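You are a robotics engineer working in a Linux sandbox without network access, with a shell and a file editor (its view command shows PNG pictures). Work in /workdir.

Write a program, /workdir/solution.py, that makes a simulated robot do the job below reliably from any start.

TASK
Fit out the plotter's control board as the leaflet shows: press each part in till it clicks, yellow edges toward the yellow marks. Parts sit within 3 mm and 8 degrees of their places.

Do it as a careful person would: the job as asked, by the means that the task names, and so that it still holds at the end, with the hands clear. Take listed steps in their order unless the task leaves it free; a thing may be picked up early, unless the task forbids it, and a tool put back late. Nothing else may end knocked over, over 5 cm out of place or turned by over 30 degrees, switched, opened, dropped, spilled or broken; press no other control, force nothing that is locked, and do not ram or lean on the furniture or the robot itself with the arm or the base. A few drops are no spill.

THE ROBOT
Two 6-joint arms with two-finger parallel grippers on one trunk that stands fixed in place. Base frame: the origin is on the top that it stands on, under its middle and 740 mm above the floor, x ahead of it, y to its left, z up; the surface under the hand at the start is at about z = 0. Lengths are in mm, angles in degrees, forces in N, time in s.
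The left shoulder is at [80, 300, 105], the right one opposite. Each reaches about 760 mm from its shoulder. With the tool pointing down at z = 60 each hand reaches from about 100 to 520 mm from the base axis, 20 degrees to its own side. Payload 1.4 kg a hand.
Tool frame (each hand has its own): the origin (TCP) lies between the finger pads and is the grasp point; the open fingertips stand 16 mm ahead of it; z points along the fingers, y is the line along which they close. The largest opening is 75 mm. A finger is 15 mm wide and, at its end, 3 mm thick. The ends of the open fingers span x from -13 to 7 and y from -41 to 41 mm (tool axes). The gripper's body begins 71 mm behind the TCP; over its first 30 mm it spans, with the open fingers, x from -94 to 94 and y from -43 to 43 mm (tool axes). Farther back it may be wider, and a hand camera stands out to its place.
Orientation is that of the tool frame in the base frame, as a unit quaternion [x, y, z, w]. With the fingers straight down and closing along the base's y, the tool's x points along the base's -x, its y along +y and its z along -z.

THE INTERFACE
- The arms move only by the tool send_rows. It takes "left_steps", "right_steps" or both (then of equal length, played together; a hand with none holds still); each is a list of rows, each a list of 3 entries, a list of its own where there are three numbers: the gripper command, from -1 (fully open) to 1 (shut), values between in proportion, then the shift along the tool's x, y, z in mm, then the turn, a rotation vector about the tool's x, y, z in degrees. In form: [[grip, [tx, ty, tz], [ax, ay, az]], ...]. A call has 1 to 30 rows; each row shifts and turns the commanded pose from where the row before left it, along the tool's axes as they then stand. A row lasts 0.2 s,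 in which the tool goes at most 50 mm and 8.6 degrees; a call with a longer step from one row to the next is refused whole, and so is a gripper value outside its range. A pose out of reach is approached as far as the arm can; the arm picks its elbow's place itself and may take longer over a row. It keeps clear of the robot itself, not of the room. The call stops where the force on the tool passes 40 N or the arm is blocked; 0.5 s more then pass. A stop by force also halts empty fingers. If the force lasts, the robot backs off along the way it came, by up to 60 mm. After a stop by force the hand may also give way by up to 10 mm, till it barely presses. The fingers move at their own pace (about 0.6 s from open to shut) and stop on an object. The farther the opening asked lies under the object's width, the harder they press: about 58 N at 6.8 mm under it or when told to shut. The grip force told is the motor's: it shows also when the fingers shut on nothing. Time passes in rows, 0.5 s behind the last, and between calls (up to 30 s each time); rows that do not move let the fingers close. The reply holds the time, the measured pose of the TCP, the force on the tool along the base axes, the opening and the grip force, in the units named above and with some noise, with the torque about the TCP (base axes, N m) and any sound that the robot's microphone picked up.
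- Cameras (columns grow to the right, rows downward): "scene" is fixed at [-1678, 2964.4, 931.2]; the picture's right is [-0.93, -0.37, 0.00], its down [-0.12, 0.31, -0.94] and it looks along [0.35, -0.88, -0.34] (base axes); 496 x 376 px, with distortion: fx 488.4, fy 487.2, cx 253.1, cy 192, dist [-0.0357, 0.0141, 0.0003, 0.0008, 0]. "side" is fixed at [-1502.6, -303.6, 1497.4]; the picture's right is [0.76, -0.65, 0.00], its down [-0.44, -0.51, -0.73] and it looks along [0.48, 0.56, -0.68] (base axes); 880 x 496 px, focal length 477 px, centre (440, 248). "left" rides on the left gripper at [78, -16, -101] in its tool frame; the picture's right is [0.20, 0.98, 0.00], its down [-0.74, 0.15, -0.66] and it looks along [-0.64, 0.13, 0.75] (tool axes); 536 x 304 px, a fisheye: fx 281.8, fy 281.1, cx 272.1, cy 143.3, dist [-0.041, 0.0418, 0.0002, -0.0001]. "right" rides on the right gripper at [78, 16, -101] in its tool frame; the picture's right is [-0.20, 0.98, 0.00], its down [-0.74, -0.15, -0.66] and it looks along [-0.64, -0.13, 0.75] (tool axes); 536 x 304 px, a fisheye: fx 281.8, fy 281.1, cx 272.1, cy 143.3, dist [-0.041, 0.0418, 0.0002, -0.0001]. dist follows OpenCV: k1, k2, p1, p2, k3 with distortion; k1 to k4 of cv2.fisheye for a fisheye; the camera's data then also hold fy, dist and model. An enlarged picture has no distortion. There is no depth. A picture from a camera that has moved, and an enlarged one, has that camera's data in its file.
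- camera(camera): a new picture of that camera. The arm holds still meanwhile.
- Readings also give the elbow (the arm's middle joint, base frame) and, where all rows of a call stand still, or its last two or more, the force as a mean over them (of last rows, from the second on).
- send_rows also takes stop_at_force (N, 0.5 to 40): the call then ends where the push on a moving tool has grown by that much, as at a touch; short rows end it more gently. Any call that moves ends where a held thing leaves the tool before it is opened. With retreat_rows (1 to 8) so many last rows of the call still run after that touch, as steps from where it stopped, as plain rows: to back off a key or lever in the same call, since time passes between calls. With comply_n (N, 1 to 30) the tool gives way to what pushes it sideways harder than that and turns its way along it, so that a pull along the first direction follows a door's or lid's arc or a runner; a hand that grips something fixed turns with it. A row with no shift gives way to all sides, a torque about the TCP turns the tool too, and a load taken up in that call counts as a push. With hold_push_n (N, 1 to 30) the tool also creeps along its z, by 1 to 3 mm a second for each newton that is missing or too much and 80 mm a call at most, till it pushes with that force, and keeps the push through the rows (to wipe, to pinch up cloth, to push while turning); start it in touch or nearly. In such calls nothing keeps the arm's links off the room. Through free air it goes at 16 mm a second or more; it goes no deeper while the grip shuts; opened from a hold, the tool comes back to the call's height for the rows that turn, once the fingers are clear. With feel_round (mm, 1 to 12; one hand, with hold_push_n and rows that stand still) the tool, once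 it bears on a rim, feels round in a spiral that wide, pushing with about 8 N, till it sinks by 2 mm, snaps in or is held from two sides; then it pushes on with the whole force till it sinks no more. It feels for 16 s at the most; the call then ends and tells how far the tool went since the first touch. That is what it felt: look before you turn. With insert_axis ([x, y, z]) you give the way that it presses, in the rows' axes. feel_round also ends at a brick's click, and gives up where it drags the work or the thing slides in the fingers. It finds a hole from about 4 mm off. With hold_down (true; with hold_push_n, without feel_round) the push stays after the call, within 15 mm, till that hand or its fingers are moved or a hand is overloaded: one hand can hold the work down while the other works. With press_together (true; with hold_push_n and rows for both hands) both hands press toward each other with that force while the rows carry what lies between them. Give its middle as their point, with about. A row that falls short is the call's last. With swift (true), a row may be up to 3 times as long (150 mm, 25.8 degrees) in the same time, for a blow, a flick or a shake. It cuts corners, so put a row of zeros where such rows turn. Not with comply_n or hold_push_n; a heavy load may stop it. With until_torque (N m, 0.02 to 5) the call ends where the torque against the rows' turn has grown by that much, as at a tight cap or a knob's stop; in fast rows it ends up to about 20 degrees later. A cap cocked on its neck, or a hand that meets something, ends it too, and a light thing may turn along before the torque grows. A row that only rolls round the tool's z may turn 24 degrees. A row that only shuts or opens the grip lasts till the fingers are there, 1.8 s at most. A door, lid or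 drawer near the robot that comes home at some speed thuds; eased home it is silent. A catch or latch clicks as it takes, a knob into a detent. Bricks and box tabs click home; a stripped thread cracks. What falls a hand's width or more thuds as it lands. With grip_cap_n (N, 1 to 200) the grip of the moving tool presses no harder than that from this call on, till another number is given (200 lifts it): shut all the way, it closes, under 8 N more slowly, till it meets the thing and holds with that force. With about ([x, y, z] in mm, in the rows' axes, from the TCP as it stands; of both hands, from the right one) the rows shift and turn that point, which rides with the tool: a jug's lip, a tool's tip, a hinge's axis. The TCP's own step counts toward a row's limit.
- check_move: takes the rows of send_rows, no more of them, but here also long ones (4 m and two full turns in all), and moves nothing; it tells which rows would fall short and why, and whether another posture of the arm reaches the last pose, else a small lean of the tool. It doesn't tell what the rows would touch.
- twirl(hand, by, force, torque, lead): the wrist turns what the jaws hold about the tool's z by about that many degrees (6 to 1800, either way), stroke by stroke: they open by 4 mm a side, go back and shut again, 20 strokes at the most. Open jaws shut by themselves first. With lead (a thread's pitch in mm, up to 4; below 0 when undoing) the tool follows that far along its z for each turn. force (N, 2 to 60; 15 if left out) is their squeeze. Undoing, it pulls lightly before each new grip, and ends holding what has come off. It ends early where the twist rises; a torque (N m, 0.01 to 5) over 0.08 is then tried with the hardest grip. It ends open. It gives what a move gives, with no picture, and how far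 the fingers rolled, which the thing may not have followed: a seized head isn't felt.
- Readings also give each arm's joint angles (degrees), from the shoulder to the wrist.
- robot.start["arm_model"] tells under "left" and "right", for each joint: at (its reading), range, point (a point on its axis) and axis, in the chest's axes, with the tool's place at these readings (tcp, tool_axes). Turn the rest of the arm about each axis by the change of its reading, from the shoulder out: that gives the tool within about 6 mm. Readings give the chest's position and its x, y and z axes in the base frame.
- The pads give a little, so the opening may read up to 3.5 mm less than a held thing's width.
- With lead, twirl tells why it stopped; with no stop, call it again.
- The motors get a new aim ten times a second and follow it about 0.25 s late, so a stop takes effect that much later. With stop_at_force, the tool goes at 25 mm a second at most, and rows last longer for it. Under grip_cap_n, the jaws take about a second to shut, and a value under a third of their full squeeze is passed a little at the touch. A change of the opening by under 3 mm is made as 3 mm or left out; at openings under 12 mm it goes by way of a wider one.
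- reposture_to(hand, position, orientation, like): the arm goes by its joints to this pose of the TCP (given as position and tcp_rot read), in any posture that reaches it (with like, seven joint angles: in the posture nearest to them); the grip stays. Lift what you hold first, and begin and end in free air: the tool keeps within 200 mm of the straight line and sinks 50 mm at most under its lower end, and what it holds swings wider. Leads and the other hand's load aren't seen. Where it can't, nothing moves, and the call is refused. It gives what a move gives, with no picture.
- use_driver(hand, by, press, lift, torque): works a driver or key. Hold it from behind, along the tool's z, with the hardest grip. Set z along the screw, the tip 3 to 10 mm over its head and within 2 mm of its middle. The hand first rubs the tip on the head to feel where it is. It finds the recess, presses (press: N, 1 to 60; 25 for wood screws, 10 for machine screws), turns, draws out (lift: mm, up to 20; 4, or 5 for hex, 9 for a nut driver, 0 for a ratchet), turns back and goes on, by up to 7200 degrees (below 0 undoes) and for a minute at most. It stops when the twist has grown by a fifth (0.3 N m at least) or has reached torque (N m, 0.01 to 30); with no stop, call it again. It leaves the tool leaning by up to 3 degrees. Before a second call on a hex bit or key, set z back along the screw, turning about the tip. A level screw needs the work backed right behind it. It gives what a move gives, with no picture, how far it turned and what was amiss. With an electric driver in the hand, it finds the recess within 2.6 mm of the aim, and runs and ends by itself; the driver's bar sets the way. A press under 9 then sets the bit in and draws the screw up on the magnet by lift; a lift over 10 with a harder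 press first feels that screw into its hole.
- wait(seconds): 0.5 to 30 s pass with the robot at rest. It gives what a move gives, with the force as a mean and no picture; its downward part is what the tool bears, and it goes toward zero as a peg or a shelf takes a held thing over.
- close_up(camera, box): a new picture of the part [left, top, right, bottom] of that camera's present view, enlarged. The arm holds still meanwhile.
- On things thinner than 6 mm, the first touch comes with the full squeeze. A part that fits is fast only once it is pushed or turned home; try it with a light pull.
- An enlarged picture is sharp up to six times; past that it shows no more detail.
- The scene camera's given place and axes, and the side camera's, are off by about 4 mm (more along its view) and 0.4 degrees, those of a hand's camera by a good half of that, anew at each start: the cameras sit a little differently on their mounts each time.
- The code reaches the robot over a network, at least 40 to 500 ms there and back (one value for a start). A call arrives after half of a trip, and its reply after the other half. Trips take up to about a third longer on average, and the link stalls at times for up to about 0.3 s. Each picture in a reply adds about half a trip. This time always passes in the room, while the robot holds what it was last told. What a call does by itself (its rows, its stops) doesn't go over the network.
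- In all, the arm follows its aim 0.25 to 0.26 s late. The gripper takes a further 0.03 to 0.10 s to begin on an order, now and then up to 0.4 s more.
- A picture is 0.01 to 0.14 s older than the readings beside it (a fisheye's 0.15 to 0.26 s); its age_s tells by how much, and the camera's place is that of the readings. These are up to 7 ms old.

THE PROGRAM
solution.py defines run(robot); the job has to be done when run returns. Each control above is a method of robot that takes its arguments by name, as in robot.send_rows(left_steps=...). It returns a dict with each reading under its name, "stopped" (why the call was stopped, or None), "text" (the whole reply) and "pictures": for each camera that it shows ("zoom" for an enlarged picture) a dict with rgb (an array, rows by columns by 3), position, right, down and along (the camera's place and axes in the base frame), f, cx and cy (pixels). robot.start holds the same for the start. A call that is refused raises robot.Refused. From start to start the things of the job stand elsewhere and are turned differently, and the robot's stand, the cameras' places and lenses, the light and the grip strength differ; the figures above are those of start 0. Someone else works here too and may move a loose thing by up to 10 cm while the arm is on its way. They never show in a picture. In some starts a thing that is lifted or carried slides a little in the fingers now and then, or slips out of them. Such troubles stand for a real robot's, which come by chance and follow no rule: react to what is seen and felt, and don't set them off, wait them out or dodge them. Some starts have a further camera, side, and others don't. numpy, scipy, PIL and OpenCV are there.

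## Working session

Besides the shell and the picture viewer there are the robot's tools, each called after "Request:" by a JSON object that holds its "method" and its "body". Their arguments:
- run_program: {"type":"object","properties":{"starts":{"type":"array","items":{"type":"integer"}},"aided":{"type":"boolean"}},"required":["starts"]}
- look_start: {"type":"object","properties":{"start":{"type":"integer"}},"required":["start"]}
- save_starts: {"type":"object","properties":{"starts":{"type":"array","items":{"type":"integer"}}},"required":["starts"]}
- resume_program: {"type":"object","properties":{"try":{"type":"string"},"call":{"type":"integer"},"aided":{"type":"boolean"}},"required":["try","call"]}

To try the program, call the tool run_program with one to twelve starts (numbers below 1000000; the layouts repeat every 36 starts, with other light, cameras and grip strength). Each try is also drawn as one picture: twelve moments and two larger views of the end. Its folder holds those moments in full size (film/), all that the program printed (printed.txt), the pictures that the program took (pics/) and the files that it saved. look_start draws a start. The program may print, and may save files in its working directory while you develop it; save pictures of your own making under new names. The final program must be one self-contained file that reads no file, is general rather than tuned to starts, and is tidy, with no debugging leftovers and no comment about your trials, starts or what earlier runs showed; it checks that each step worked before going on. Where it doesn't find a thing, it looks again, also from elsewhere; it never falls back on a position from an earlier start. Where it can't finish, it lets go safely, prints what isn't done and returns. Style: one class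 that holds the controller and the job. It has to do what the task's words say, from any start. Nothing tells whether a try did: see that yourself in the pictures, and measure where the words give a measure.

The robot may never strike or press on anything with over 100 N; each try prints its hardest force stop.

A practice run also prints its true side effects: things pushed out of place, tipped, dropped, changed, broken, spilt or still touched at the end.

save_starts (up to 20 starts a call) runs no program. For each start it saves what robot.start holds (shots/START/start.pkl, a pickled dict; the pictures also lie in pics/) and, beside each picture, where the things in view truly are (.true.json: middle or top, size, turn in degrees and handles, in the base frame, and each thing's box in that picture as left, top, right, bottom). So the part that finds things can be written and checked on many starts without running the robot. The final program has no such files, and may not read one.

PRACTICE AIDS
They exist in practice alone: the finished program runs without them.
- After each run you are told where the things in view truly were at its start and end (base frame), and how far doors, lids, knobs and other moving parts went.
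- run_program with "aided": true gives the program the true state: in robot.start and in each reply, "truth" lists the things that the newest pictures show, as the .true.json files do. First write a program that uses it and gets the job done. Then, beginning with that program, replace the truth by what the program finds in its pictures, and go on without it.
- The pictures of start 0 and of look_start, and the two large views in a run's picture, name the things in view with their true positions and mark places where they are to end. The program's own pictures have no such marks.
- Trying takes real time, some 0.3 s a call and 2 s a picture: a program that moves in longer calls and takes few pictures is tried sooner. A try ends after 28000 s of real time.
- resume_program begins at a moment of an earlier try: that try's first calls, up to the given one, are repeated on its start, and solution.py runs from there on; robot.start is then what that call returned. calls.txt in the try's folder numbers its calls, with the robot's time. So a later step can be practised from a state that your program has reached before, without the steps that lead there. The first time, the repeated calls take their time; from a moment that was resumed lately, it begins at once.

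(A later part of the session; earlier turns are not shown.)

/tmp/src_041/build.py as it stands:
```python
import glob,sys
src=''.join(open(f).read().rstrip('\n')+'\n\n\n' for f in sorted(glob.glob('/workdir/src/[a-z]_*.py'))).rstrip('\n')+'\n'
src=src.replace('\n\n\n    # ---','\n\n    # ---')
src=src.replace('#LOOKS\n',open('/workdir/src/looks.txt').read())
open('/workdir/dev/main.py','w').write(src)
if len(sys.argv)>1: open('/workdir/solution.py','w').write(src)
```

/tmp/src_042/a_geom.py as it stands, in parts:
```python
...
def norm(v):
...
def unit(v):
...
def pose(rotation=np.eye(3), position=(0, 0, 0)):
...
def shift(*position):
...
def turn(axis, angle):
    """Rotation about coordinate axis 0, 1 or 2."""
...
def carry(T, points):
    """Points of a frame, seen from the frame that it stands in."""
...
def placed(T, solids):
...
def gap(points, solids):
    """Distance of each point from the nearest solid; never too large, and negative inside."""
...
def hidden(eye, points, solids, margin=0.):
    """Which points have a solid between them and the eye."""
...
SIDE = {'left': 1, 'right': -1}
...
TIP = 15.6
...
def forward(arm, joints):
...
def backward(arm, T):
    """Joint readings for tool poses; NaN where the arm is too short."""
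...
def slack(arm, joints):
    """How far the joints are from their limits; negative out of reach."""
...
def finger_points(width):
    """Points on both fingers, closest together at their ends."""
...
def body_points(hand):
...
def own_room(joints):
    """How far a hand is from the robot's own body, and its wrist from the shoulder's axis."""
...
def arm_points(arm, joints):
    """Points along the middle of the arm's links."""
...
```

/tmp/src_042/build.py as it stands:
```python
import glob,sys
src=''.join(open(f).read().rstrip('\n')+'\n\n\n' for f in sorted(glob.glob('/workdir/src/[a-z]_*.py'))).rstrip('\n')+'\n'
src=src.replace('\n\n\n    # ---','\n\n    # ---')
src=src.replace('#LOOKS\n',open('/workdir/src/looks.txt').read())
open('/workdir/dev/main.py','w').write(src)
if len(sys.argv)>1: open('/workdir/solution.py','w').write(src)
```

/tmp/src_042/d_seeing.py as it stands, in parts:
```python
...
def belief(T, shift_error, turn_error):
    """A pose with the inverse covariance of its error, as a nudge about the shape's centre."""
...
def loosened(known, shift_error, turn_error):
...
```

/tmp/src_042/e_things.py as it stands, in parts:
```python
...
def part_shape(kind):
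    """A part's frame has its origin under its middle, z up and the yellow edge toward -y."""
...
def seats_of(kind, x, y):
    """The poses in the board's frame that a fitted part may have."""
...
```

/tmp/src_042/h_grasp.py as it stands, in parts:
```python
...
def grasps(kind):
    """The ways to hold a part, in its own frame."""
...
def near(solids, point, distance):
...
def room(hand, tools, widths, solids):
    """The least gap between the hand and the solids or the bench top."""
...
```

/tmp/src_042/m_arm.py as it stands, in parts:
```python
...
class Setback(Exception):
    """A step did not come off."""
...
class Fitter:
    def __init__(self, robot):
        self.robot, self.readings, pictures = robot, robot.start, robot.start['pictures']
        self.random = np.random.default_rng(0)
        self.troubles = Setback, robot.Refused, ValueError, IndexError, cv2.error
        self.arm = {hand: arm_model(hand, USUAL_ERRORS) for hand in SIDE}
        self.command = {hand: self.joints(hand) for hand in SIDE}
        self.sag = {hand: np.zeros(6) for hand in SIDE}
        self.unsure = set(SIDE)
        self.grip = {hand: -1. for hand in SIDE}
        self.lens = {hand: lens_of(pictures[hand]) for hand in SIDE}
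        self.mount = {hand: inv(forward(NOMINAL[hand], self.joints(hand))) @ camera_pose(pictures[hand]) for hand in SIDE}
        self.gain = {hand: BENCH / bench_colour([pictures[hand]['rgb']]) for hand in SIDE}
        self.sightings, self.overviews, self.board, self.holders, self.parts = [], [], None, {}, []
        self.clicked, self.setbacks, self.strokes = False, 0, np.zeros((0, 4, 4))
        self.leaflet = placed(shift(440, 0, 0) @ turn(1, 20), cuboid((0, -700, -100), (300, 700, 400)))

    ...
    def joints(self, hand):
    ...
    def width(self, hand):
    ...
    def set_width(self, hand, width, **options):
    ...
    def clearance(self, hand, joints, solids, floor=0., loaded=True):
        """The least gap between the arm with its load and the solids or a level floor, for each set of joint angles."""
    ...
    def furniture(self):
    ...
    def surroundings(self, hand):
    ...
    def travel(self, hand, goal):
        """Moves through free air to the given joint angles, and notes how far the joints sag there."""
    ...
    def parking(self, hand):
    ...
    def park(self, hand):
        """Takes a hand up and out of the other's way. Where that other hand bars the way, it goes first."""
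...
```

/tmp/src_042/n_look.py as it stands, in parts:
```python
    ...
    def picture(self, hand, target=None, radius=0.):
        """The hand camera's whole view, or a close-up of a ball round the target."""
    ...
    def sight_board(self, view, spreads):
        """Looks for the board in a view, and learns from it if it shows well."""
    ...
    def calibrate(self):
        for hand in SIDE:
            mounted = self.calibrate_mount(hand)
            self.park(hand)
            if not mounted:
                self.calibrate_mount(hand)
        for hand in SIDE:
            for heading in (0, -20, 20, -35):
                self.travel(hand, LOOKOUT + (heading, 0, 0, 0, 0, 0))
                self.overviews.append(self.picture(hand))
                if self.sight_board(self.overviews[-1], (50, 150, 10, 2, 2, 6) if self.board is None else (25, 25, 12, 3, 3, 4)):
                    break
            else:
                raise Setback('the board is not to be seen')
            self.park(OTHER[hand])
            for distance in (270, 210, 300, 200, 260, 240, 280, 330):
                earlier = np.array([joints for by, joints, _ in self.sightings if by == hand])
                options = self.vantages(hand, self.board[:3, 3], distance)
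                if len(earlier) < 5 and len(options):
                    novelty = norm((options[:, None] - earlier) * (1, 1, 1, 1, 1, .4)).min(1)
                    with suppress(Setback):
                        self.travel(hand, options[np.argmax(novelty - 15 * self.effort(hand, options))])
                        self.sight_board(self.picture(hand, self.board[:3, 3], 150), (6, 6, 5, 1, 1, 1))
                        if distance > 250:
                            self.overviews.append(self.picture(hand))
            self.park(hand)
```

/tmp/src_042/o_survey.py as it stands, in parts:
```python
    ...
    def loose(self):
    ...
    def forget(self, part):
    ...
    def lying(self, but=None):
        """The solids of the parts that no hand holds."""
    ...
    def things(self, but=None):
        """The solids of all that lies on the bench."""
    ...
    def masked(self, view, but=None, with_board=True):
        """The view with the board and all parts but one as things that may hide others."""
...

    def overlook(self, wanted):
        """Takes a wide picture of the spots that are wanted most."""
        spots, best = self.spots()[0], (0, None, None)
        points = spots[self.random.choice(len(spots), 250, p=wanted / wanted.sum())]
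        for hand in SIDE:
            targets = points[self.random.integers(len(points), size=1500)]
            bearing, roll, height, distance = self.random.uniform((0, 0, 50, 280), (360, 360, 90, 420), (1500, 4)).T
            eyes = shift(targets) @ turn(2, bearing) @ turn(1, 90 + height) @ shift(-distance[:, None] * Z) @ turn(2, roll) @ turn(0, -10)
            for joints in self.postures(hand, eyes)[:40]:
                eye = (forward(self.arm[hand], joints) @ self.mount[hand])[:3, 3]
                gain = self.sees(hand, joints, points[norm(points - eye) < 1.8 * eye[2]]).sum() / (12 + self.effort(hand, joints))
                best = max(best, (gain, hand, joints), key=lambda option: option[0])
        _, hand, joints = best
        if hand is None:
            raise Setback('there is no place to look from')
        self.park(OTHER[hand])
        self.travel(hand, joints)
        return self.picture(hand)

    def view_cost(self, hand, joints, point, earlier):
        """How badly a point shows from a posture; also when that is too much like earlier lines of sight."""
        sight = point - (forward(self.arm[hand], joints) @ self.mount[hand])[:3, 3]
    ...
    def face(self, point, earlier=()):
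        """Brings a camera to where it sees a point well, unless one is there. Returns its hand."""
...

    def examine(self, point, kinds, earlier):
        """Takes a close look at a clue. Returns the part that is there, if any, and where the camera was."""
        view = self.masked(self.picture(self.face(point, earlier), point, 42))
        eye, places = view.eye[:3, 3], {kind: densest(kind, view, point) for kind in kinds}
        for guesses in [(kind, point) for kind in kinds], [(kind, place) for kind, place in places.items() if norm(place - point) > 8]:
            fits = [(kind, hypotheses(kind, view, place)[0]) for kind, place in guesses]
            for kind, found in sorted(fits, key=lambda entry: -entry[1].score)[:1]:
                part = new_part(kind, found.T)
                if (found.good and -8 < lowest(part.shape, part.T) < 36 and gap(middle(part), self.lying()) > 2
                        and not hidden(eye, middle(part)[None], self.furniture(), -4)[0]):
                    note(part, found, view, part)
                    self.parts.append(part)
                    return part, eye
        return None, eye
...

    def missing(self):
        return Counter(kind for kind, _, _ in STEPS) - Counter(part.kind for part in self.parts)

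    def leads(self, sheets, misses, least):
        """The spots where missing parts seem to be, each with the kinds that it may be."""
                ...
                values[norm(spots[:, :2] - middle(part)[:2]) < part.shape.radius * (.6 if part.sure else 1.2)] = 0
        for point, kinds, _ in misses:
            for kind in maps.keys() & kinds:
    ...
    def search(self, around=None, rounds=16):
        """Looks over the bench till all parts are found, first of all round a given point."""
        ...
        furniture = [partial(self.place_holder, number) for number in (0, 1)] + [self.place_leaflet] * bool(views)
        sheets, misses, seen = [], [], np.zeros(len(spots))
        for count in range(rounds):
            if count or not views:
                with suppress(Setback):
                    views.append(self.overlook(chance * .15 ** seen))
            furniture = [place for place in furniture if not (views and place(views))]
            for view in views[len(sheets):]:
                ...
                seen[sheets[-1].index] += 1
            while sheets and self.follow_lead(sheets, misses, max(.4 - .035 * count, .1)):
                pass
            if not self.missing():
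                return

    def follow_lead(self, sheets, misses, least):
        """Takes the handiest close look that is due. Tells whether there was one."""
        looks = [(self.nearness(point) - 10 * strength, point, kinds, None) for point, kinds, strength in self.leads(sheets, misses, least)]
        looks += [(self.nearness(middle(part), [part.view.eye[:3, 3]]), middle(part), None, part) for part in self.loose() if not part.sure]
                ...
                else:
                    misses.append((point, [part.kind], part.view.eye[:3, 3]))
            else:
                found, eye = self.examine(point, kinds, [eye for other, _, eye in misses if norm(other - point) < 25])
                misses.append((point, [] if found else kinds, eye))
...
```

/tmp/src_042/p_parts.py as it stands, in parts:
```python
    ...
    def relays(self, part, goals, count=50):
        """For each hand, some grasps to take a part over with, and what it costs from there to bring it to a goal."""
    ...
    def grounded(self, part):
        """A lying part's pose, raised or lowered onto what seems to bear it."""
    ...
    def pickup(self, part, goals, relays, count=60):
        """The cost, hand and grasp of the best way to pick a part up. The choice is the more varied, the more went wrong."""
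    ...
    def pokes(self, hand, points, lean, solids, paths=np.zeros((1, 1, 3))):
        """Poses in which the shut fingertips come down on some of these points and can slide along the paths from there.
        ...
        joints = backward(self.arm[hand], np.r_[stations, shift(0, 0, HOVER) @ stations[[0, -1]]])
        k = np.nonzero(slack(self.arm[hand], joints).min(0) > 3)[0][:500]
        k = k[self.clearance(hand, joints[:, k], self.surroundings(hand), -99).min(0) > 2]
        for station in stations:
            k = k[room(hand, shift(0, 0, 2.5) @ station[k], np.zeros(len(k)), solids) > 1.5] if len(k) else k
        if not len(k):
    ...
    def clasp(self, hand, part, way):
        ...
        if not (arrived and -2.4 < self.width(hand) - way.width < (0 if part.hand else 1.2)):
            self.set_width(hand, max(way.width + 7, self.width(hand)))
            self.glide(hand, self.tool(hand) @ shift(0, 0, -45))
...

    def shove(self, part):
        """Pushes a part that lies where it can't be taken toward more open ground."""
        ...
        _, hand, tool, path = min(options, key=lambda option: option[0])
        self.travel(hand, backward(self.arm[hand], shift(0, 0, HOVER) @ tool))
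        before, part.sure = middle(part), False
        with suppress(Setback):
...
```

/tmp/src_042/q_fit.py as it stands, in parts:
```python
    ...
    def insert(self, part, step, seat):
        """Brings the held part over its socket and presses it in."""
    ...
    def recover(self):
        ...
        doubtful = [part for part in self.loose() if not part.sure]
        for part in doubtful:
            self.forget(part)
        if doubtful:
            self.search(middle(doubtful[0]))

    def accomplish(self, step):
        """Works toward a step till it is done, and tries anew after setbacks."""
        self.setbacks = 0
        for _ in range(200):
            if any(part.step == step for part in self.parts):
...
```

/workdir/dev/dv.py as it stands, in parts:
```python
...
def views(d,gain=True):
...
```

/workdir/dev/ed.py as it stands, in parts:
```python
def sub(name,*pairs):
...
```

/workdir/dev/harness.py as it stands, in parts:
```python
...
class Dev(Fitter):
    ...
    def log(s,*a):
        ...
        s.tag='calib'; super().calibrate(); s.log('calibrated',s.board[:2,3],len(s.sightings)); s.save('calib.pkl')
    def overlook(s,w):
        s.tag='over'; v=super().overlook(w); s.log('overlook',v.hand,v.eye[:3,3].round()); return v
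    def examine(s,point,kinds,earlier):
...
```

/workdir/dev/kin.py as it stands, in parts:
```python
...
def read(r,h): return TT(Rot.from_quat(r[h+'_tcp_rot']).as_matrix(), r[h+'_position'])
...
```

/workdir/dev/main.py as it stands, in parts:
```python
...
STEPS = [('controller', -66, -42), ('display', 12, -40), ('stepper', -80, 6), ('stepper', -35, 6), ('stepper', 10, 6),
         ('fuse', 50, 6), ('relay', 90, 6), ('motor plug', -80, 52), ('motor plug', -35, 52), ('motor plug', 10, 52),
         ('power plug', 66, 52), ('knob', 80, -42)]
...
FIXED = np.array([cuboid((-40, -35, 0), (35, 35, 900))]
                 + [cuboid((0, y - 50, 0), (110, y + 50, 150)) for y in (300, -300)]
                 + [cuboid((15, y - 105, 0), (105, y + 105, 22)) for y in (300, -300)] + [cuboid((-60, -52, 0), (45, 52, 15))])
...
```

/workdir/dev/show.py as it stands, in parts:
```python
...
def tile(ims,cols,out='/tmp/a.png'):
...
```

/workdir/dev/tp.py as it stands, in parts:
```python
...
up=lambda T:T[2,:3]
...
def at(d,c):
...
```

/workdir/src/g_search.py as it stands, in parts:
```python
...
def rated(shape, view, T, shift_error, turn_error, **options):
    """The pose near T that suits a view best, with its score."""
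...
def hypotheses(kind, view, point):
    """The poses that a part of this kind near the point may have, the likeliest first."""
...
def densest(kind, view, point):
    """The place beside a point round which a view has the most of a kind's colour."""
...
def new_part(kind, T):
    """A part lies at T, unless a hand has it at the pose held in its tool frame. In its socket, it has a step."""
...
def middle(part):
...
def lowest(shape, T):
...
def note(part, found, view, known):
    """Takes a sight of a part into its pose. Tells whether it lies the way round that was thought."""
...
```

```bash
cd /workdir; cat src/h_grasp.py; grep -n -B3 -A6 "shove" runs/042_start3/log.txt | cut -c1-200 | head -60
```

```text
# ---------------------------------------------------------------- ways to hold a part

def grasps_along(shape, axis):
    """For grasps that close along an axis, yields the tool's pose, the width held, a cost for how loosely it is held,
    and how far the fingertips reach over what they touch."""
    across = [axis - 2, axis - 1]
    low, high = shape.low[:, across], shape.high[:, across]
    cells = grid(*(np.arange(a + .4, b, 1.) for a, b in zip(low.min(0), high.max(0))))
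    covers = ((cells[:, None] > low) & (cells[:, None] < high)).all(2)
    cells, covers = cells[covers.any(1)], covers[covers.any(1)]
    sturdy = covers & ((shape.high - shape.low).min(1) > 1) & (shape.material[:-1] != M.pins)
    tops, bottoms = (np.array([np.where(blocks, end, -99).max(1) for blocks in (covers, sturdy)], 'f4')
                     for end in (shape.high[:, axis], -shape.low[:, axis]))
    for sign, angle in itertools.product((1, -1), np.radians(np.arange(0, 360, 15))):
        y, z = sign * np.eye(3)[axis], np.array([np.cos(angle), np.sin(angle)]) @ np.eye(3)[across]
        R = np.array([np.cross(y, z), y, z]).T
        flat, centre = (cells @ R[across][:, ::2]).astype('f4'), shape.centre @ R
        depths = np.arange(flat[:, 1].min() - TIP + 3.2, flat[:, 1].max() - 8)
        places = grid(centre[0] + np.arange(-15, 14, 3.), depths).astype('f4')
        px, pz = np.moveaxis(flat - places[:, None], -1, 0)
        inset = np.minimum(np.minimum(6.8 - px, TIP - pz), (px + 5 + .8 * (TIP - pz)) * .78)
        top, bottom = (np.where(inset > -1.3, ends[0], -99).max(1) for ends in (tops, bottoms))
        touch = (inset > 1) & (pz > -6) & (tops[1] > top[:, None] - .8) & (bottoms[1] > bottom[:, None] - .8)
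        area = touch.sum(1) + 1e-6
        middle = touch @ cells / area[:, None]
        radius = np.sqrt(np.abs(touch @ (cells ** 2).sum(1) / area - (middle ** 2).sum(1))) * np.minimum(area / 40, 1) ** .3
        cost = (4 * np.maximum(4.4 - radius, 0) ** 2 + .02 * norm(middle - shape.centre[across]) ** 2
                + .12 * ((touch * px).sum(1) / area) ** 2 + 60 / area)
        overlap = np.where(touch, TIP + .5 - pz, 0).max(1)
        for width in np.unique(top + bottom):
            costs = np.where(top + bottom == width, cost, np.inf).reshape(-1, len(depths))
            shallower = np.minimum.accumulate(np.c_[np.full(len(costs), 26), costs[:, :-1]], 1)
            for k in np.flatnonzero(costs < shallower - 1):
                yield pose(R, np.eye(3)[axis] * (top[k] - bottom[k]) / 2 + R[:, ::2] @ places[k]), float(width), cost[k], overlap[k]


@lru_cache(None)
def grasps(kind):
    """The ways to hold a part, in its own frame."""
    rows = [row for axis in range(1 if kind == 'knob' else 3) for row in grasps_along(part_shape(kind), axis)]
    if kind == 'knob':
        rows = [(turn(2, angle) @ tool, width, cost + tool[1, 3] ** 2, overlap)
                for tool, width, cost, overlap in rows if abs(tool[1, 3] + 9 * tool[1, 2]) < 2 for angle in range(0, 180, 30)]
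    return Record(**dict(zip(('tool', 'width', 'cost', 'overlap'), map(np.array, zip(*rows)))))


def some(ways, index):
    return Record(**{name: values[index] for name, values in vars(ways).items()})


def cheapest(ways, cost, count, random, variety=2.):
    """A varied choice of the grasps with the least cost, which is added to their own."""
    total = ways.cost + cost
    index = np.argsort(total + variety * random.gumbel(size=len(total)))[:min(count, np.isfinite(total).sum())]
    return some(Record(**{**vars(ways), 'cost': total}), index)


def one_way(tool, width):
    return Record(tool=tool[None], width=np.array([width]), cost=np.zeros(1))


def hand_points(hand, tools, widths):
    """Points on the fingers and the gripper's body for several poses and openings."""
    points = np.r_[finger_points(0), body_points(hand)]
    sides = np.r_[np.repeat([.5, -.5], len(finger_points(0)) // 2), np.zeros(len(body_points(hand)))]
    return carry(tools, points + np.multiply.outer(widths, sides)[..., None] * Y)


def reserve(hand):
    """How much farther off than its fingertips each of the hand's points is to keep."""
    return np.clip(.1 * (4 - hand_points(hand, np.eye(4), 0)[:, 2]), 0, 8)


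def near(solids, point, distance):
    return solids[(solids @ np.r_[point, 1]).max(1) < distance]


def room(hand, tools, widths, solids):
    """The least gap between the hand and the solids or the bench top."""
    points, extra = hand_points(hand, tools, widths), reserve(hand)
    tips, middle = extra < 2.1, tools[:, :3, 3].mean(0)
    spread = norm(tools[:, :3, 3] - middle).max()
    gaps = np.concatenate([gap(points[:, which], near(solids, middle, spread + distance)) for which, distance in ((tips, 55), (~tips, 190))], 1)
    return np.minimum((gaps - np.r_[extra[tips], extra[~tips]]).min(1), (points[..., 2] - extra + 1.5).min(1))


def screened(shape, hand, ways, eye):
    """For each grasp, the share of the part that the hand's fingers hide from an eye."""
    corners = shape.centre + .9 * grid(*zip(shape.low.min(0) - shape.centre, shape.high.max(0) - shape.centre))
    points = carry(inv(ways.tool), (corners + np.multiply.outer((3, 8, 16, 30, 50), unit(eye - corners))).reshape(-1, 3))
    points[..., 1] = np.abs(points[..., 1]) - ways.width[:, None] / 2
    return (gap(points, gripper_solids(hand, 0)[:8:2]) < 0).reshape(len(points), 5, 8).any(1).mean(1)


def passing(shape, giver, giving, taking):
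    """For each grasp of the giver and each of the other hand, the cost of passing a part between them."""
    taker, cost = OTHER[giver], np.full((len(giving.width), len(taking.width)), np.inf)
    inner, extra = hand_points(giver, np.eye(4), 0)[:, 1:2] == 0, 1.5 * reserve(giver)
    points = np.where(inner, *(hand_points(giver, giving.tool, giving.width + play) for play in (-1, 4))).astype('f4')
    tips = extra < 3.1
    for k, (tool, width) in enumerate(zip(taking.tool, taking.width)):
        solids = placed(tool, gripper_solids(taker, round(width) - 1))
        solids = np.r_[solids, placed(tool, gripper_solids(taker, round(width) + 10)[:8])]
        index = np.nonzero(giving.tool[:, :3, 2] @ tool[:3, 2] < .3)[0]
        space = (gap(points[index][:, tips], solids[[0, 1, 2, 3, 12, 13, 14, 15]]) - extra[tips]).min(1)
        index, space = index[space > 1], space[space > 1]
        space = np.minimum(space, (gap(points[index][:, ~tips], solids) - extra[~tips]).min(1))
        index, space = index[space > 1], space[space > 1]
        unseen = screened(shape, giver, some(giving, index), carry(tool, np.array([78., 0, -130])))
        cost[index, k] = (20 / space + 4 * (1 + giving.tool[index, :3, 2] @ tool[:3, 2]) + 60 * np.maximum(unseen - .25, 0)
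                          + 2 * max(7.5 - taking.overlap[k], 0) ** 2)
    return cost
379-[2644 c1097 v219]     bear [ -0.  -0. -22.] [-0.2 -0.3 -5.1] [1.6, 0.2, 19.4]
380-[2648 c1103 v220]   confirm 4 True fit 0.85 col 0.21 yel 57 sh 0.98 n611 d[3 4 1] tilt 0 yaw -90.0
381-[2648 c1103 v220] STEP 5 fuse cpu 172 real 2390
382:[2648 c1103 v220]   shove fuse [150 303   6] up[-0.  1.  0.] low 3.9 y1.0 | d[2 3 4] tilt 87 yaw 87.0
383-[2665 c1108 v220]     pokes left 2
384-[2668 c1110 v221]     track fit 0.91 col 0.72 yel 0 sh 1.00 n180 [ 0.3 -1.3 -1.2  0.2  0.1 -0.2]
385-[2687 c1125 v221] search (array([118.4, 306.1,   5.1]),)
386-[2693 c1127 v222] overlook left [205. 442. 299.]
387-[2693 c1128 v223] examine [131. 315.  12.] ['fuse'] best 1.13 fuse [126 313   8] up[0.1 1.  0. ] low 5.0 y0.0 | d[ 2 10  6] tilt 87 yaw 82.0
388-[2704 c1132 v224]   study ok fuse [123 308   1] up[0. 1. 0.] low -1.6 y1.0 | d[-1  5 -1] tilt 87 yaw 82.0
389-[2704 c1132 v224] searched; missing {} holders [0, 1]
390-[2704 c1132 v224] STEP 5 fuse cpu 179 real 2435
391:[2704 c1132 v224]   shove fuse [123 308   1] up[0. 1. 0.] low -1.6 y1.0 | d[-1  5 -1] tilt 87 yaw 82.0
392:[2716 c1136 v224]   SETBACK Setback('the fuse is out of reach') ['fetch', 'shove']
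393-[2716 c1136 v224] STEP 5 fuse cpu 183 real 2447
394:[2716 c1136 v224]   shove fuse [123 308   1] up[0. 1. 0.] low -1.6 y1.0 | d[-1  5 -1] tilt 87 yaw 82.0
395:[2722 c1138 v224]   SETBACK Setback('the fuse is out of reach') ['fetch', 'shove']
396-[2722 c1138 v224] STEP 5 fuse cpu 186 real 2454
397:[2722 c1138 v224]   shove fuse [123 308   1] up[0. 1. 0.] low -1.6 y1.0 | d[-1  5 -1] tilt 87 yaw 82.0
398-[2727 c1140 v224]     pokes left 1
399:[2727 c1140 v224]   SETBACK Setback('the fuse is out of reach') ['fetch', 'shove']
400-[2727 c1140 v224] STEP 5 fuse cpu 189 real 2460
401:[2727 c1140 v224]   shove fuse [123 308   1] up[0. 1. 0.] low -1.6 y1.0 | d[-1  5 -1] tilt 87 yaw 82.0
402-[2732 c1142 v224]     pokes left 1
403:[2732 c1142 v224]   SETBACK Setback('the fuse is out of reach') ['fetch', 'shove']
404-[2732 c1142 v224] STEP 5 fuse cpu 193 real 2467
405:[2732 c1142 v224]   shove fuse [123 308   1] up[0. 1. 0.] low -1.6 y1.0 | d[-1  5 -1] tilt 87 yaw 82.0
406-[2737 c1144 v224]     pokes left 1
407:[2737 c1144 v224]   SETBACK Setback('the fuse is out of reach') ['fetch', 'shove']
408-[2737 c1144 v224] STEP 5 fuse cpu 197 real 2474
409:[2737 c1144 v224]   shove fuse [123 308   1] up[0. 1. 0.] low -1.6 y1.0 | d[-1  5 -1] tilt 87 yaw 82.0
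410-[2742 c1146 v224]     pokes left 2
411-[2745 c1148 v225]     track fit 0.88 col -0.71 yel 0 sh 1.00 n170 [ 3.1 -0.7  3.3 -0.1 -0.1  0.3]
412-[2760 c1159 v225] search (array([107.9, 329.6,   4.2]),)
413-[2764 c1161 v226] overlook left [214. 283. 303.]
414-[2773 c1165 v227] overlook right [208. 143. 296.]
415-[2777 c1168 v228] overlook right [ 433. -249.  325.]
```

```bash
cd /workdir; python3 src/build.py; cat > /tmp/t4.py <<'E'
import sys; sys.path.insert(0,'/workdir/dev')
from tp import *
f=at('042_start3',1103)
p=[p for p in f.loose() if p.kind=='fuse'][0]; print(middle(p),up(p.T))
ways=grasps(p.kind); solids=f.things(p); T=f.grounded(p); tools=T@ways.tool
for h in SIDE:
    arm=f.arm[h]
    k=np.nonzero((tools[:,2,2]<-.3)&(abs(tools[:,2,1])<.5))[0]
    J=backward(arm,np.array([tools[k],shift(0,0,60)@tools[k]])); r=slack(arm,J).min(0); print(h,len(k),(r>1.5).sum())
    k=k[r>1.5]; J=J[:,r>1.5]
    if not len(k): continue
    sp=room(h,tools[k],ways.width[k]+5,solids); print((sp>.3).sum()); k=k[sp>.3]; J=J[:,sp>.3]
    if not len(k): continue
    own=own_room(J).min(0); pts=np.r_[finger_points(30)[::7],body_points(h)]
    g=[gap(carry(forward(arm,J),pts),FIXED[i:i+1]).min((0,2)) for i in range(5)]
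    limb=gap(arm_points(arm,J)[...,4:,:],f.furniture()).min((0,2))-40
    tot=np.min([own,*g,limb],0)
    for i in np.argsort(-tot)[:4]: print('down %.2f own %.0f'%(tools[k[i],2,2],own[i]),np.array(g)[:,i].round(),'limb %.0f'%limb[i],J[0,i].round())
rng=np.random.default_rng(0)
for h in SIDE:
  for pt in ([150,303,1],[130,303,1],[150,325,1],[150,280,1],[170,303,1]):
    n=20000; b,t,r=rng.uniform(0,(360,75,360),(n,3)).T
    tools=shift(*pt)@turn(2,b)@turn(1,180-t)@turn(2,r)@shift(-1,0,-TIP)
    tools[:,2,3]=1-(tools[:,2,:3]@finger_points(0).T).min(1)
    J=backward(f.arm[h],np.array([tools,shift(0,0,45)@tools])); k=np.nonzero(slack(f.arm[h],J).min(0)>3)[0]; a=len(k)
    k=k[:2000]; k=k[f.clearance(h,J[:,k],f.furniture(),-99).min(0)>2]; b_=len(k)
    if len(k): k=k[room(h,shift(0,0,2.5)@tools[k],np.zeros(len(k)),solids)>1.5]
    print(h,pt,a,b_,len(k),np.histogram(t[k],np.arange(0,76,15))[0])
E
python3 /tmp/t4.py; sed -n '/^def own_room/,/^def /p' src/a_geom.py; grep -n "BALLS" src/a_geom.py | head
```

```text
[150.2 303.2   6.3] [-0.  1.  0.]
left 469 124
25
down -0.89 own -12 [220.   3. 504.  35. 449.] limb 100 [  1.   5. 138.  65.  90.   1.]
down -0.89 own -12 [220.   3. 504.  36. 449.] limb 100 [  1.   5. 138.  65.  90.   1.]
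down -0.89 own -14 [220.   2. 504.  32. 449.] limb 96 [  1.   4. 139.  64.  90.   0.]
down -0.98 own -29 [221. -16. 504.  44. 449.] limb 79 [  1. -11. 144.  60.  90.   0.]
right 469 0
left [150, 303, 1] 8382 87 46 [ 0 20 18  8  0]
left [130, 303, 1] 6984 15 6 [0 1 5 0 0]
left [150, 325, 1] 8608 104 45 [ 0 18 22  5  0]
left [150, 280, 1] 8528 86 47 [ 1 22 22  2  0]
left [170, 303, 1] 9380 265 183 [20 82 73  8  0]
right [150, 303, 1] 1987 414 71 [ 0  0 19 47  5]
right [130, 303, 1] 2125 231 38 [ 0  0  6 31  1]
right [150, 325, 1] 1644 236 23 [ 0  0  2 20  1]
right [150, 280, 1] 2367 508 170 [ 0  1 93 74  2]
right [170, 303, 1] 1893 496 78 [ 0  0 38 38  2]
def own_room(joints):
    """How far a hand is from the robot's own body, and its wrist from the shoulder's axis."""
    arm = arm_model('left')
    upper, _, wrist, tool = links(arm, joints)
    middles = carry(tool, HAND_BALLS[:, :3])[..., None, :]
    gaps = [(norm(middles - carry(T, balls[:, :3])[..., None, :, :]) - balls[:, 3] - HAND_BALLS[:, 3:]).min((-1, -2))
            for T, balls in ((np.eye(4), BODY_BALLS), (upper, ARM_BALLS))]
    return np.min([*gaps, norm(carry(inv(arm.base) @ wrist, 74 * X)[..., :2]) - 50], 0)


def apart(hand, joints, others):
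260:HAND_BALLS = np.array([(-5, 38, 0, 14), (-5, -38, 0, 14), (-10, 38, -54, 25), (-10, -38, -54, 25), (-43, 0, -72, 65),
262:BODY_BALLS = np.array([(52, 300, 48, 53), (70, 300, 140, 43), (60, 372, 32, 46), (60, 230, 32, 49), (-16, 0, 15, 70), (-20, 0, 100, 43),
264:ARM_BALLS = np.array([(0, 0, 5, 52), (0, 0, 75, 42), (0, 0, 140, 42), (0, 0, 210, 42)])
271:    middles = carry(tool, HAND_BALLS[:, :3])[..., None, :]
272:    gaps = [(norm(middles - carry(T, balls[:, :3])[..., None, :, :]) - balls[:, 3] - HAND_BALLS[:, 3:]).min((-1, -2))
273:            for T, balls in ((np.eye(4), BODY_BALLS), (upper, ARM_BALLS))]
279:    own, other = (carry(forward(arm_model(side), angles), HAND_BALLS[:, :3] * (1, SIDE[side], 1))
281:    return (norm(own[:, None, :, None] - other[:, None]) - HAND_BALLS[:, 3:] - HAND_BALLS[:, 3]).min((1, 2, 3))
```

```bash
cd /workdir/dev; python3 - <<'E'
from ed import sub
sub('p_parts.py',
"""        k = np.nonzero(slack(self.arm[hand], joints).min(0) > 3)[0][:500]
        k = k[self.clearance(hand, joints[:, k], self.surroundings(hand), -99).min(0) > 2]
""","""        k = np.nonzero(slack(self.arm[hand], joints).min(0) > 3)[0]
        k = k[own_room(joints[:, k]).min(0) > -20][:500]
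        k = k[self.clearance(hand, joints[:, k], self.surroundings(hand), -99).min(0) > 2]
""",
("    def shove(self, part):","        self.travel(hand, backward(self.arm[hand], shift(0, 0, HOVER) @ tool))\n        before"),
'''    def best_push(self, part):
        """The hand, its pose and its path to push a part to more open ground, or at least to none that is worse."""
        T, solids, count = self.grounded(part), self.things(part), 3000
        corners, ways = carry(T, part.shape.corners), turn(2, self.random.uniform(0, 360, count))[:, :3, 0]
        moves, centre = ways * self.random.uniform(20, 60, (count, 1)), carry(T, part.shape.centre)
        starts = centre + ways * (((corners - centre) @ ways.T).min(0) - self.random.uniform(7, 12, count))[:, None]
        starts[:, 2] = corners[:, 2].min() + self.random.uniform(0, .4, count) * (np.ptp(corners[:, 2]) - 4)
        swept = corners + np.linspace(0, 1, 6)[1:, None, None, None] * moves[:, None] + 2 * Z
        ends, around = np.r_[[centre], centre + moves], near(np.r_[solids, self.furniture()], centre, 130)
        out = np.hypot(ends[:, 0] - 60, np.abs(ends[:, 1]) - 300)
        cramp = (np.maximum(np.abs(out - 300) - 100, 0) - gap(ends + 4 * Z, around).clip(0, 45)) / 2
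        cost = cramp[1:] + 20 * (gap(swept, around).min((0, 2)) < 0) + self.random.gumbel(size=count)
        order, paths = np.argsort(cost), np.linspace(0, 1, 4)[:, None, None] * (moves + 7 * ways)
        for batch in np.array_split(order[cramp[1:][order] < cramp[0] + 4], 6):
            options, batch = [], np.tile(batch, 8000 // max(len(batch), 1))
            for hand in SIDE:
                with suppress(Setback):
                    k, tools, _ = self.pokes(hand, starts[batch], 60, solids, paths[:, batch])
                    clear = gap(carry(tools, finger_points(0)), placed(T, part.shape.solids)).min(1) > 3
                    options += [(cost[i] + 8 * tool[2, 2], hand, tool, paths[-1, i]) for i, tool in zip(batch[k[clear]], tools[clear])]
            if options:
                return min(options, key=lambda option: option[0])[1:]
        raise Setback(f'the {part.kind} is out of reach')

    def shove(self, part):
        """Pushes away a part that lies where it can't be taken."""
        for hand in SIDE:
            self.park(hand)
            self.set_width(hand, 0)
        hand, tool, path = self.best_push(part)
''',
"self.set_width(hand, max(way.width + 7, self.width(hand)))","self.set_width(hand, max(way.width, self.width(hand)) + 7)",
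)
E
sed -n '/def shove/,$p' ../src/p_parts.py; cat ed.py
```

```text
    def shove(self, part):
        """Pushes away a part that lies where it can't be taken."""
        for hand in SIDE:
            self.park(hand)
            self.set_width(hand, 0)
        hand, tool, path = self.best_push(part)
        self.travel(hand, backward(self.arm[hand], shift(0, 0, HOVER) @ tool))
        before, part.sure = middle(part), False
        with suppress(Setback):
            self.track(hand, part, 3, 1.5)
        tool = shift(middle(part) - before) @ tool
        self.descend(hand, tool)
        part.T, part.sure = shift(path) @ part.T, False
        self.glide(hand, shift(path) @ tool, 4)
        self.glide(hand, shift(.9 * path + HOVER * Z) @ tool)
def sub(name,*pairs):
    s=open('/workdir/src/'+name).read()
    for a,b in zip(pairs[::2],pairs[1::2]):
        if isinstance(a,tuple):
            i=s.index(a[0]); j=s.index(a[1],i) if a[1] else len(s); s=s[:i]+b+s[j:]
        else:
            assert a in s,(name,a); s=s.replace(a,b)
    open('/workdir/src/'+name,'w').write(s)
```

```bash
cd /workdir/dev; python3 - <<'E'
from ed import sub
sub('p_parts.py',"self.set_width(hand, max(way.width, self.width(hand)) + 7)","self.set_width(hand, max(way.width + 7, self.width(hand) + 7 * arrived))")
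sub('n_look.py',
"""                        self.sight_board(self.picture(hand, self.board[:3, 3], 150), (6, 6, 5, 1, 1, 1))
""","""                        self.overviews.append(self.picture(hand, self.board[:3, 3], 150))
                        self.sight_board(self.overviews[-1], (6, 6, 5, 1, 1, 1))
""")
sub('o_survey.py',
'''    def overlook(self, wanted):
        """Takes a wide picture of the spots that are wanted most."""''',
'''    def overlook(self, wanted, enlarged):
        """Takes a wide picture of the spots that are wanted most, or its two halves enlarged."""''',
"""        self.travel(hand, joints)
        return self.picture(hand)
""","""        self.travel(hand, joints)
        if enlarged:
            return [self.picture(hand, carry(self.eye(hand), np.array([x, 0., 300])), 300) for x in (-130, 130)]
        return [self.picture(hand)]
""",
("    def examine(self","    def missing(self"),
'''    def plausible(self, kind, found, view):
        """Whether a fitted pose is one in which a part may lie, rather than a likeness on the leaflet or the robot."""
        shape, eye = part_shape(kind), view.eye[:3, 3]
        centre, rays = carry(found.T, shape.centre), carry(found.T, shape.corners) - eye
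        masks = (hidden(eye, eye + rays * (eye[2] / -rays[:, 2:]), self.leaflet[None], 2).mean() > .6
                 or hidden(eye, centre[None], self.furniture(), -4)[0])
        return found.good and -9 < lowest(shape, found.T) < 36 and (found.score > 1.15 or not masks)

    def examine(self, point, kinds, earlier):
        """Takes a close look at a clue. Returns the part that is there, if any, and where the camera was."""
        view = self.masked(self.picture(self.face(point, earlier), point, 42))
        places = {kind: densest(kind, view, point) for kind in kinds}
        for guesses in [(kind, point) for kind in kinds], [(kind, place) for kind, place in places.items() if norm(place - point) > 8]:
            fits = [(kind, hypotheses(kind, view, place)[0]) for kind, place in guesses]
            for kind, found in sorted(fits, key=lambda entry: -entry[1].score)[:1]:
                part = new_part(kind, found.T)
                if self.plausible(kind, found, view) and gap(middle(part), self.lying()) > 2:
                    note(part, found, view, part)
                    self.parts.append(part)
                    return part, view.eye[:3, 3]
        return None, view.eye[:3, 3]

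    def study(self, part):
        """Looks at a part from other sides, till two views agree on its pose. Forgets it if it isn't there."""
        eyes = [part.view.eye[:3, 3]]
        for _ in range(3):
            view = self.masked(self.picture(self.face(middle(part), eyes), middle(part), part.shape.radius + 16), part)
            eyes.append(view.eye[:3, 3])
            fresh = hypotheses(part.kind, view, middle(part))[:3] + [rated(part.shape, view, part.T, 3, 4)]
            new, old = max(((new, rated(part.shape, part.view, new.T, 3, 3)) for new in fresh),
                           key=lambda pair: pair[0].score + pair[1].score)
            if self.plausible(part.kind, new, view):
                first, part.yellow = (old, part.view) if old.good else (new, view), 1.
                note(part, *first, belief(new.T, 30, 30))
                if old.good:
                    note(part, new, view, loosened(part, 1.5, .5))
                    part.sure = True
                    return
        self.forget(part)

''',
"    def leads(self, sheets, misses, least):","    def leads(self, sheets, least):",
"        for point, kinds, _ in misses:","        for point, kinds, _ in self.misses:",
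"""        sheets, misses, seen = [], [], np.zeros(len(spots))
        for count in range(rounds):
            if count or not views:
                with suppress(Setback):
                    views.append(self.overlook(chance * .15 ** seen))
""","""        sheets, seen = [], np.zeros(len(spots))
        for count in range(rounds):
            if count or not views:
                with suppress(Setback):
                    views += self.overlook(chance * .15 ** seen, count > 5)
""",
"""self.follow_lead(sheets, misses, max(.4 - .035 * count, .1)):
                pass
            if not self.missing():
                return
""","""self.follow_lead(sheets, max(.4 - .035 * count, .1)):
                pass
            if not self.missing():
                self.misses = []
                return
        self.misses = self.misses[::2]
""",
"    def follow_lead(self, sheets, misses, least):","    def follow_lead(self, sheets, least):",
"self.leads(sheets, misses, least)","self.leads(sheets, least)",
"   misses.append(","   self.misses.append(",
"for other, _, eye in misses if","for other, _, eye in self.misses if",
)
sub('m_arm.py',"self.sightings, self.overviews, self.board, self.holders, self.parts = [], [], None, {}, []",
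"self.sightings, self.overviews, self.board, self.holders, self.parts, self.misses = [], [], None, {}, [], []")
sub('q_fit.py',
"""        for part in doubtful:
            self.forget(part)
        if doubtful:
            self.search(middle(doubtful[0]))
""","""        for part in doubtful:
            self.forget(part)
        for part in doubtful:
            found = self.examine(middle(part), [part.kind], ())[0]
            if found:
                self.study(found)
        if doubtful and self.missing():
            self.search(middle(doubtful[0]))
""")
s=open('harness.py').read()
s=s.replace("""    def overlook(s,w):
        s.tag='over'; v=super().overlook(w); s.log('overlook',v.hand,v.eye[:3,3].round()); return v""","""    def overlook(s,w,e):
        s.tag='over'; v=super().overlook(w,e); s.log('overlook',v[0].hand,v[0].eye[:3,3].round()); return v""")
open('harness.py','w').write(s)
E
cd ..; python3 src/build.py; sed -n '/def search/,$p' src/o_survey.py; python3 /tmp/t19.py 042_start19
```

```text
    def search(self, around=None, rounds=16):
        """Looks over the bench till all parts are found, first of all round a given point."""
        spots, chance = self.spots()
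        if around is not None:
            chance = chance * (.02 + np.exp(-.5 * (norm(spots - around) / 70) ** 2))
        views, self.overviews = [self.update(view) for view in self.overviews], []
        furniture = [partial(self.place_holder, number) for number in (0, 1)] + [self.place_leaflet] * bool(views)
        sheets, seen = [], np.zeros(len(spots))
        for count in range(rounds):
            if count or not views:
                with suppress(Setback):
                    views += self.overlook(chance * .15 ** seen, count > 5)
            furniture = [place for place in furniture if not (views and place(views))]
            for view in views[len(sheets):]:
                sheets.append(chart(view, self.spots()[0], self.board, np.r_[FIXED[3:], [self.leaflet - (0, 0, 0, 6)]]))
                strike(sheets[-1], self.lying())
                seen[sheets[-1].index] += 1
            while sheets and self.follow_lead(sheets, max(.4 - .035 * count, .1)):
                pass
            if not self.missing():
                self.misses = []
                return
        self.misses = self.misses[::2]

    def follow_lead(self, sheets, least):
        """Takes the handiest close look that is due. Tells whether there was one."""
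        looks = [(self.nearness(point) - 10 * strength, point, kinds, None) for point, kinds, strength in self.leads(sheets, least)]
        looks += [(self.nearness(middle(part), [part.view.eye[:3, 3]]), middle(part), None, part) for part in self.loose() if not part.sure]
        if not looks:
            return False
        _, point, kinds, part = min(looks, key=lambda look: look[0])
        try:
            if part:
                self.study(part)
                if part.sure:
                    for sheet in sheets:
                        strike(sheet, placed(part.T, part.shape.solids))
                else:
                    self.misses.append((point, [part.kind], part.view.eye[:3, 3]))
            else:
                found, eye = self.examine(point, kinds, [eye for other, _, eye in self.misses if norm(other - point) < 25])
                self.misses.append((point, [] if found else kinds, eye))
        except Setback:
            self.forget(part)
            self.misses.append((point, list(KINDS), point + Z))
        return True
8
stepper driver module [273.0, 238.0, 23.0] 0
controller ['[233 198] 0.18', '[278 234] 0.12', '[392 282] 0.10']
display ['[230 207] 0.13', '[263  99] 0.11', '[224  78] 0.09']
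stepper ['[227 192] 0.32', '[272 225] 0.21', '[239 210] 0.14']
fuse ['[236 198] 0.08', '[275 231] 0.05', '[317  33] 0.03']
relay ['[230 210] 0.19', '[260 102] 0.14', '[224  81] 0.14']
motor plug ['[338 171] 0.11', '[338 216] 0.10', '[338 258] 0.07']
power plug ['[338 114] 0.11', '[236 195] 0.10', '[278 231] 0.06']
knob ['[278 234] 0.18', '[230 204] 0.18', '[317  33] 0.15']
```

```bash
cd /workdir/dev; python3 - <<'E'
from ed import sub
sub('n_look.py',
"""                        self.sight_board(self.overviews[-1], (6, 6, 5, 1, 1, 1))
""","""                        self.sight_board(self.overviews[-1], (6, 6, 5, 1, 1, 1))
                        self.overviews[-1].cache.clear()
""")
sub('o_survey.py',
"""            furniture = [place for place in furniture if not (views and place(views))]
""","""            wide = [view for view in views if view.lens.bend is not None]
            furniture = [place for place in furniture if not (wide and place(wide))]
""",
'''first of all round a given point."""''','''first of all round a given point.
        Where some stay missing, half of the false leads are kept in mind for the next search."""''')
sub('q_fit.py',
"""            found = self.examine(middle(part), [part.kind], ())[0]
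            if found:
                self.study(found)
""","""            with suppress(Setback):
                found = self.examine(np.minimum(middle(part), (np.inf, np.inf, 30)), [part.kind], ())[0]
                if found:
                    self.study(found)
""")
E
cd ..; python3 src/build.py; cat > /tmp/t5.py <<'E'
import sys; sys.path.insert(0,'/workdir/dev')
from tp import *
f=at('042_start3',1103); f.misses=[]
p=[p for p in f.loose() if p.kind=='fuse'][0]
f.arm_solids0=f.arm_solids
f.arm_solids=lambda h,j=None:f.arm_solids0(h,f.parking(h) if j is None else j)
f.readings=dict(f.readings,left_width=0.,right_width=0.)
for i in range(4):
    t=time.time(); h,tool,path=f.best_push(p); print(middle(p),h,tool[:3,2],path,time.time()-t)
    p.T=shift(path-7*unit(path))@p.T
    goals=f.board@seats_of(*STEPS[5]); rel=f.relays(p,goals); print(f.pickup(p,goals,rel)[:2])
E
python3 /tmp/t5.py; grep -h -A3 "  shove" runs/042_start{7,9,18}/log.txt | cut -c1-170 | grep -E "shove|SETB" | head -30
cat > solution.py <<'E'
import sys; sys.path.insert(0,'/workdir/dev')
from harness import *
run=fresh(limit=330,patience=12)
E
```

```text
[150.2 303.2   6.3] left [-0.4  0.2 -0.9] [ 23.3 -54.8   0. ] 0.9475557804107666
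(inf, None)
[170.8 254.8   6.3] right [-0.1  0.5 -0.8] [ 46.2 -45.9   0. ] 0.6906046867370605
(np.float64(138.94088810381257), 'left')
[212.  213.8   6.3] left [ 0.   0.2 -1. ] [-17.8 -62.8   0. ] 1.3367540836334229
(inf, None)
[196.1 157.8   6.3] left [ 0. -0. -1.] [-13.9 -23.9   0. ] 1.2938315868377686
(np.float64(91.1170862039112), 'right')
[1755 c595 v114]   shove stepper [31 85 15] up[ 0.  0. -1.] low 2.1 y2.0 | d[8 2 2] tilt 180 yaw -148.0
[1774 c600 v114]   SETBACK Setback('the stepper is out of reach') ['fetch', 'shove']
[1774 c600 v114]   shove stepper [31 85 15] up[ 0.  0. -1.] low 2.1 y2.0 | d[8 2 2] tilt 180 yaw -148.0
[1780 c602 v114]   SETBACK Setback('the stepper is out of reach') ['fetch', 'shove']
[1780 c602 v114]   shove stepper [31 85 15] up[ 0.  0. -1.] low 2.1 y2.0 | d[8 2 2] tilt 180 yaw -148.0
[290 c157 v63]   shove display [ 537 -282   28] up[-0.4  0.8 -0.4] low 7.8 y2.5 | d[33 26 20] tilt 0 yaw 10.0
[470 c246 v95]   shove display [ 545 -274   14] up[-0.8  0.5 -0.3] low -9.4 y2.5 | d[41 34  6] tilt 0 yaw 10.0
[482 c249 v95]   SETBACK Setback('the display is out of reach') ['fetch', 'shove']
[482 c249 v95]   shove display [ 545 -274   14] up[-0.8  0.5 -0.3] low -9.4 y2.5 | d[41 34  6] tilt 0 yaw 10.0
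[488 c251 v95]   SETBACK Setback('the display is out of reach') ['fetch', 'shove']
[716 c354 v136]   shove display [ 551 -284   18] up[-0.2  1.  -0.2] low 0.3 y2.5 | d[47 24 10] tilt 0 yaw 10.0
[731 c357 v136]   SETBACK Setback('the display is out of reach') ['fetch', 'shove']
[731 c357 v136]   shove display [ 551 -284   18] up[-0.2  1.  -0.2] low 0.3 y2.5 | d[47 24 10] tilt 0 yaw 10.0
[737 c359 v136]   SETBACK Setback('the display is out of reach') ['fetch', 'shove']
[737 c359 v136]   shove display [ 551 -284   18] up[-0.2  1.  -0.2] low 0.3 y2.5 | d[47 24 10] tilt 0 yaw 10.0
[743 c361 v136]   SETBACK Setback('the display is out of reach') ['fetch', 'shove']
[2458 c1195 v220]   shove power plug [ 121 -362    8] up[ 1. -0. -0.] low 1.5 y2.5 | d[-9 -1  2] tilt 90 yaw -24.0
[2476 c1200 v220]   SETBACK Setback('the power plug is out of reach') ['fetch', 'shove']
[2476 c1200 v220]   shove power plug [ 121 -362    8] up[ 1. -0. -0.] low 1.5 y2.5 | d[-9 -1  2] tilt 90 yaw -24.0
[2484 c1202 v220]   SETBACK Setback('the power plug is out of reach') ['fetch', 'shove']
[2484 c1202 v220]   shove power plug [ 121 -362    8] up[ 1. -0. -0.] low 1.5 y2.5 | d[-9 -1  2] tilt 90 yaw -24.0
```

```bash
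cd /workdir; cat > /tmp/t5.py <<'E'
import sys; sys.path.insert(0,'/workdir/dev')
from tp import *
for d,c,kind,step in (('042_start3',1103,'fuse',5),('042_start7',595,'stepper',4),('042_start18',1195,'power plug',10)):
  f=at(d,c); f.misses=[]; print(d,f.board[:3,3],[T[:2,3] for T in f.holders.values()])
  p=min([p for p in f.loose() if p.kind==kind],key=lambda p:middle(p)[0])
  f.arm_solids0=f.arm_solids
  f.arm_solids=lambda h,j=None:f.arm_solids0(h,f.parking(h) if j is None else j)
  f.readings=dict(f.readings,left_width=0.,right_width=0.)
  for i in range(4):
    t=time.time()
    try: h,tool,path=f.best_push(p)
    except Setback as e: print(e,f.setbacks,time.time()-t); f.setbacks+=2; continue
    print(middle(p),h,tool[:3,2],path,time.time()-t)
    p.T=shift(path-7*unit(path))@p.T
    goals=f.board@seats_of(*STEPS[step]); rel=f.relays(p,goals); print('   ',middle(p),f.pickup(p,goals,rel)[:2],f.pickup(p,goals,f.relays(p,goals,250),250)[:2])
E
python3 /tmp/t5.py
```

```text
042_start3 [327.8  33.5  18. ] [array([318.5, 308.5]), array([ 318.4, -240.7])]
[150.2 303.2   6.3] left [-0.4  0.2 -0.9] [ 23.3 -54.8   0. ] 1.0961055755615234
    [170.8 254.8   6.3] (inf, None) (inf, None)
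[170.8 254.8   6.3] right [ 0.   0.7 -0.8] [ 38.8 -49.2   0. ] 0.9997363090515137
    [205.2 211.1   6.3] (inf, None) (inf, None)
[205.2 211.1   6.3] left [ 0.1  0.3 -1. ] [ -7.6 -60.2   0. ] 1.3686747550964355
    [198.5 157.9   6.3] (inf, None) (np.float64(136.77705297994817), 'left')
[198.5 157.9   6.3] right [ 0.   0.1 -1. ] [ -3.4 -34.8   0. ] 1.2463295459747314
    [195.7 130.1   6.3] (np.float64(88.44349403719069), 'right') (np.float64(88.44349403719069), 'right')
042_start7 [ 285.  -117.5   18. ] [array([266.5, 157.7]), array([ 277.4, -386.3])]
[30.8 85.3 14.8] right [-0.8  0.2 -0.6] [-49.8  23.2   0. ] 1.0842206478118896
    [-12.6 105.6  14.8] (np.float64(47.03333684581582), 'left') (np.float64(47.03333684581582), 'left')
[-12.6 105.6  14.8] left [-0.  0. -1.] [29.5 -0.8  0. ] 0.9875154495239258
    [  9.9 105.   14.8] (np.float64(48.748477238863124), 'left') (np.float64(48.748477238863124), 'left')
[  9.9 105.   14.8] left [ 0.1 -0.3 -1. ] [-37.   -4.9   0. ] 0.9991271495819092
    [-20.2 101.   14.8] (np.float64(46.971333518585396), 'left') (np.float64(46.971333518585396), 'left')
[-20.2 101.   14.8] left [-0.  0. -1.] [28.9  2.7  0. ] 0.8135232925415039
    [  1.8 103.1  14.8] (np.float64(48.14135974812187), 'left') (np.float64(48.14135974812187), 'left')
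042_start18 [321.1 -69.1  18. ] [array([320.8, 206. ]), array([ 311.2, -341.3])]
[ 121.2 -361.8    8.1] right [-0.2  0.6 -0.7] [18.8 52.8  0. ] 1.730565071105957
    [ 137.7 -315.6    8.1] (inf, None) (inf, None)
[ 137.7 -315.6    8.1] right [-0.5  0.1 -0.9] [  9.9 -57.3   0. ] 1.5249617099761963
    [ 146.5 -366.     8.1] (inf, None) (inf, None)
[ 146.5 -366.     8.1] right [-0.5 -0.4 -0.8] [ 17.1 -50.5   0. ] 0.5657787322998047
    [ 161.3 -409.8    8.1] (np.float64(115.77329455839936), 'right') (np.float64(115.51887118978424), 'right')
[ 161.3 -409.8    8.1] right [-0.   0.1 -1. ] [ 35.7 -49.2   0. ] 0.4821348190307617
    [ 192.9 -453.4    8.1] (np.float64(96.92959637579989), 'right') (np.float64(96.37305143881782), 'right')
```

```bash
cd /workdir/dev; python3 - <<'E'
from ed import sub
sub('p_parts.py',"cramp = (np.maximum(np.abs(out - 300) - 100, 0) - gap(ends + 4 * Z, around).clip(0, 45)) / 2",
"cramp = (np.maximum(np.abs(out - 300) - 100, 0) + np.maximum(100 - ends[:, 0], 0) - gap(ends + 4 * Z, around).clip(0, 45)) / 2")
E
cd ..; python3 src/build.py; python3 /tmp/t5.py 2>&1 | sed -n '10,19p'
```

```text
042_start7 [ 285.  -117.5   18. ] [array([266.5, 157.7]), array([ 277.4, -386.3])]
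[30.8 85.3 14.8] left [ 0.4 -0.7 -0.5] [47.5 13.1  0. ] 0.8971359729766846
    [71.6 96.6 14.8] (np.float64(51.54571684731633), 'left') (np.float64(51.28590282883953), 'left')
[71.6 96.6 14.8] left [-0.2 -0.3 -0.9] [ 37.6 -40.    0. ] 1.1095995903015137
    [104.4  61.6  14.8] (np.float64(47.655887420741536), 'left') (np.float64(47.655887420741536), 'left')
[104.4  61.6  14.8] right [-0.  0. -1.] [ -5.1 -33.3   0. ] 1.3147811889648438
    [100.3  35.3  14.8] (np.float64(47.61928538824663), 'left') (np.float64(47.61928538824663), 'left')
[100.3  35.3  14.8] right [ 0.1  0.  -1. ] [35.9 53.5  0. ] 1.191720724105835
    [132.3  83.   14.8] (np.float64(44.83378935022627), 'left') (np.float64(44.83378935022627), 'left')
042_start18 [321.1 -69.1  18. ] [array([320.8, 206. ]), array([ 311.2, -341.3])]
```

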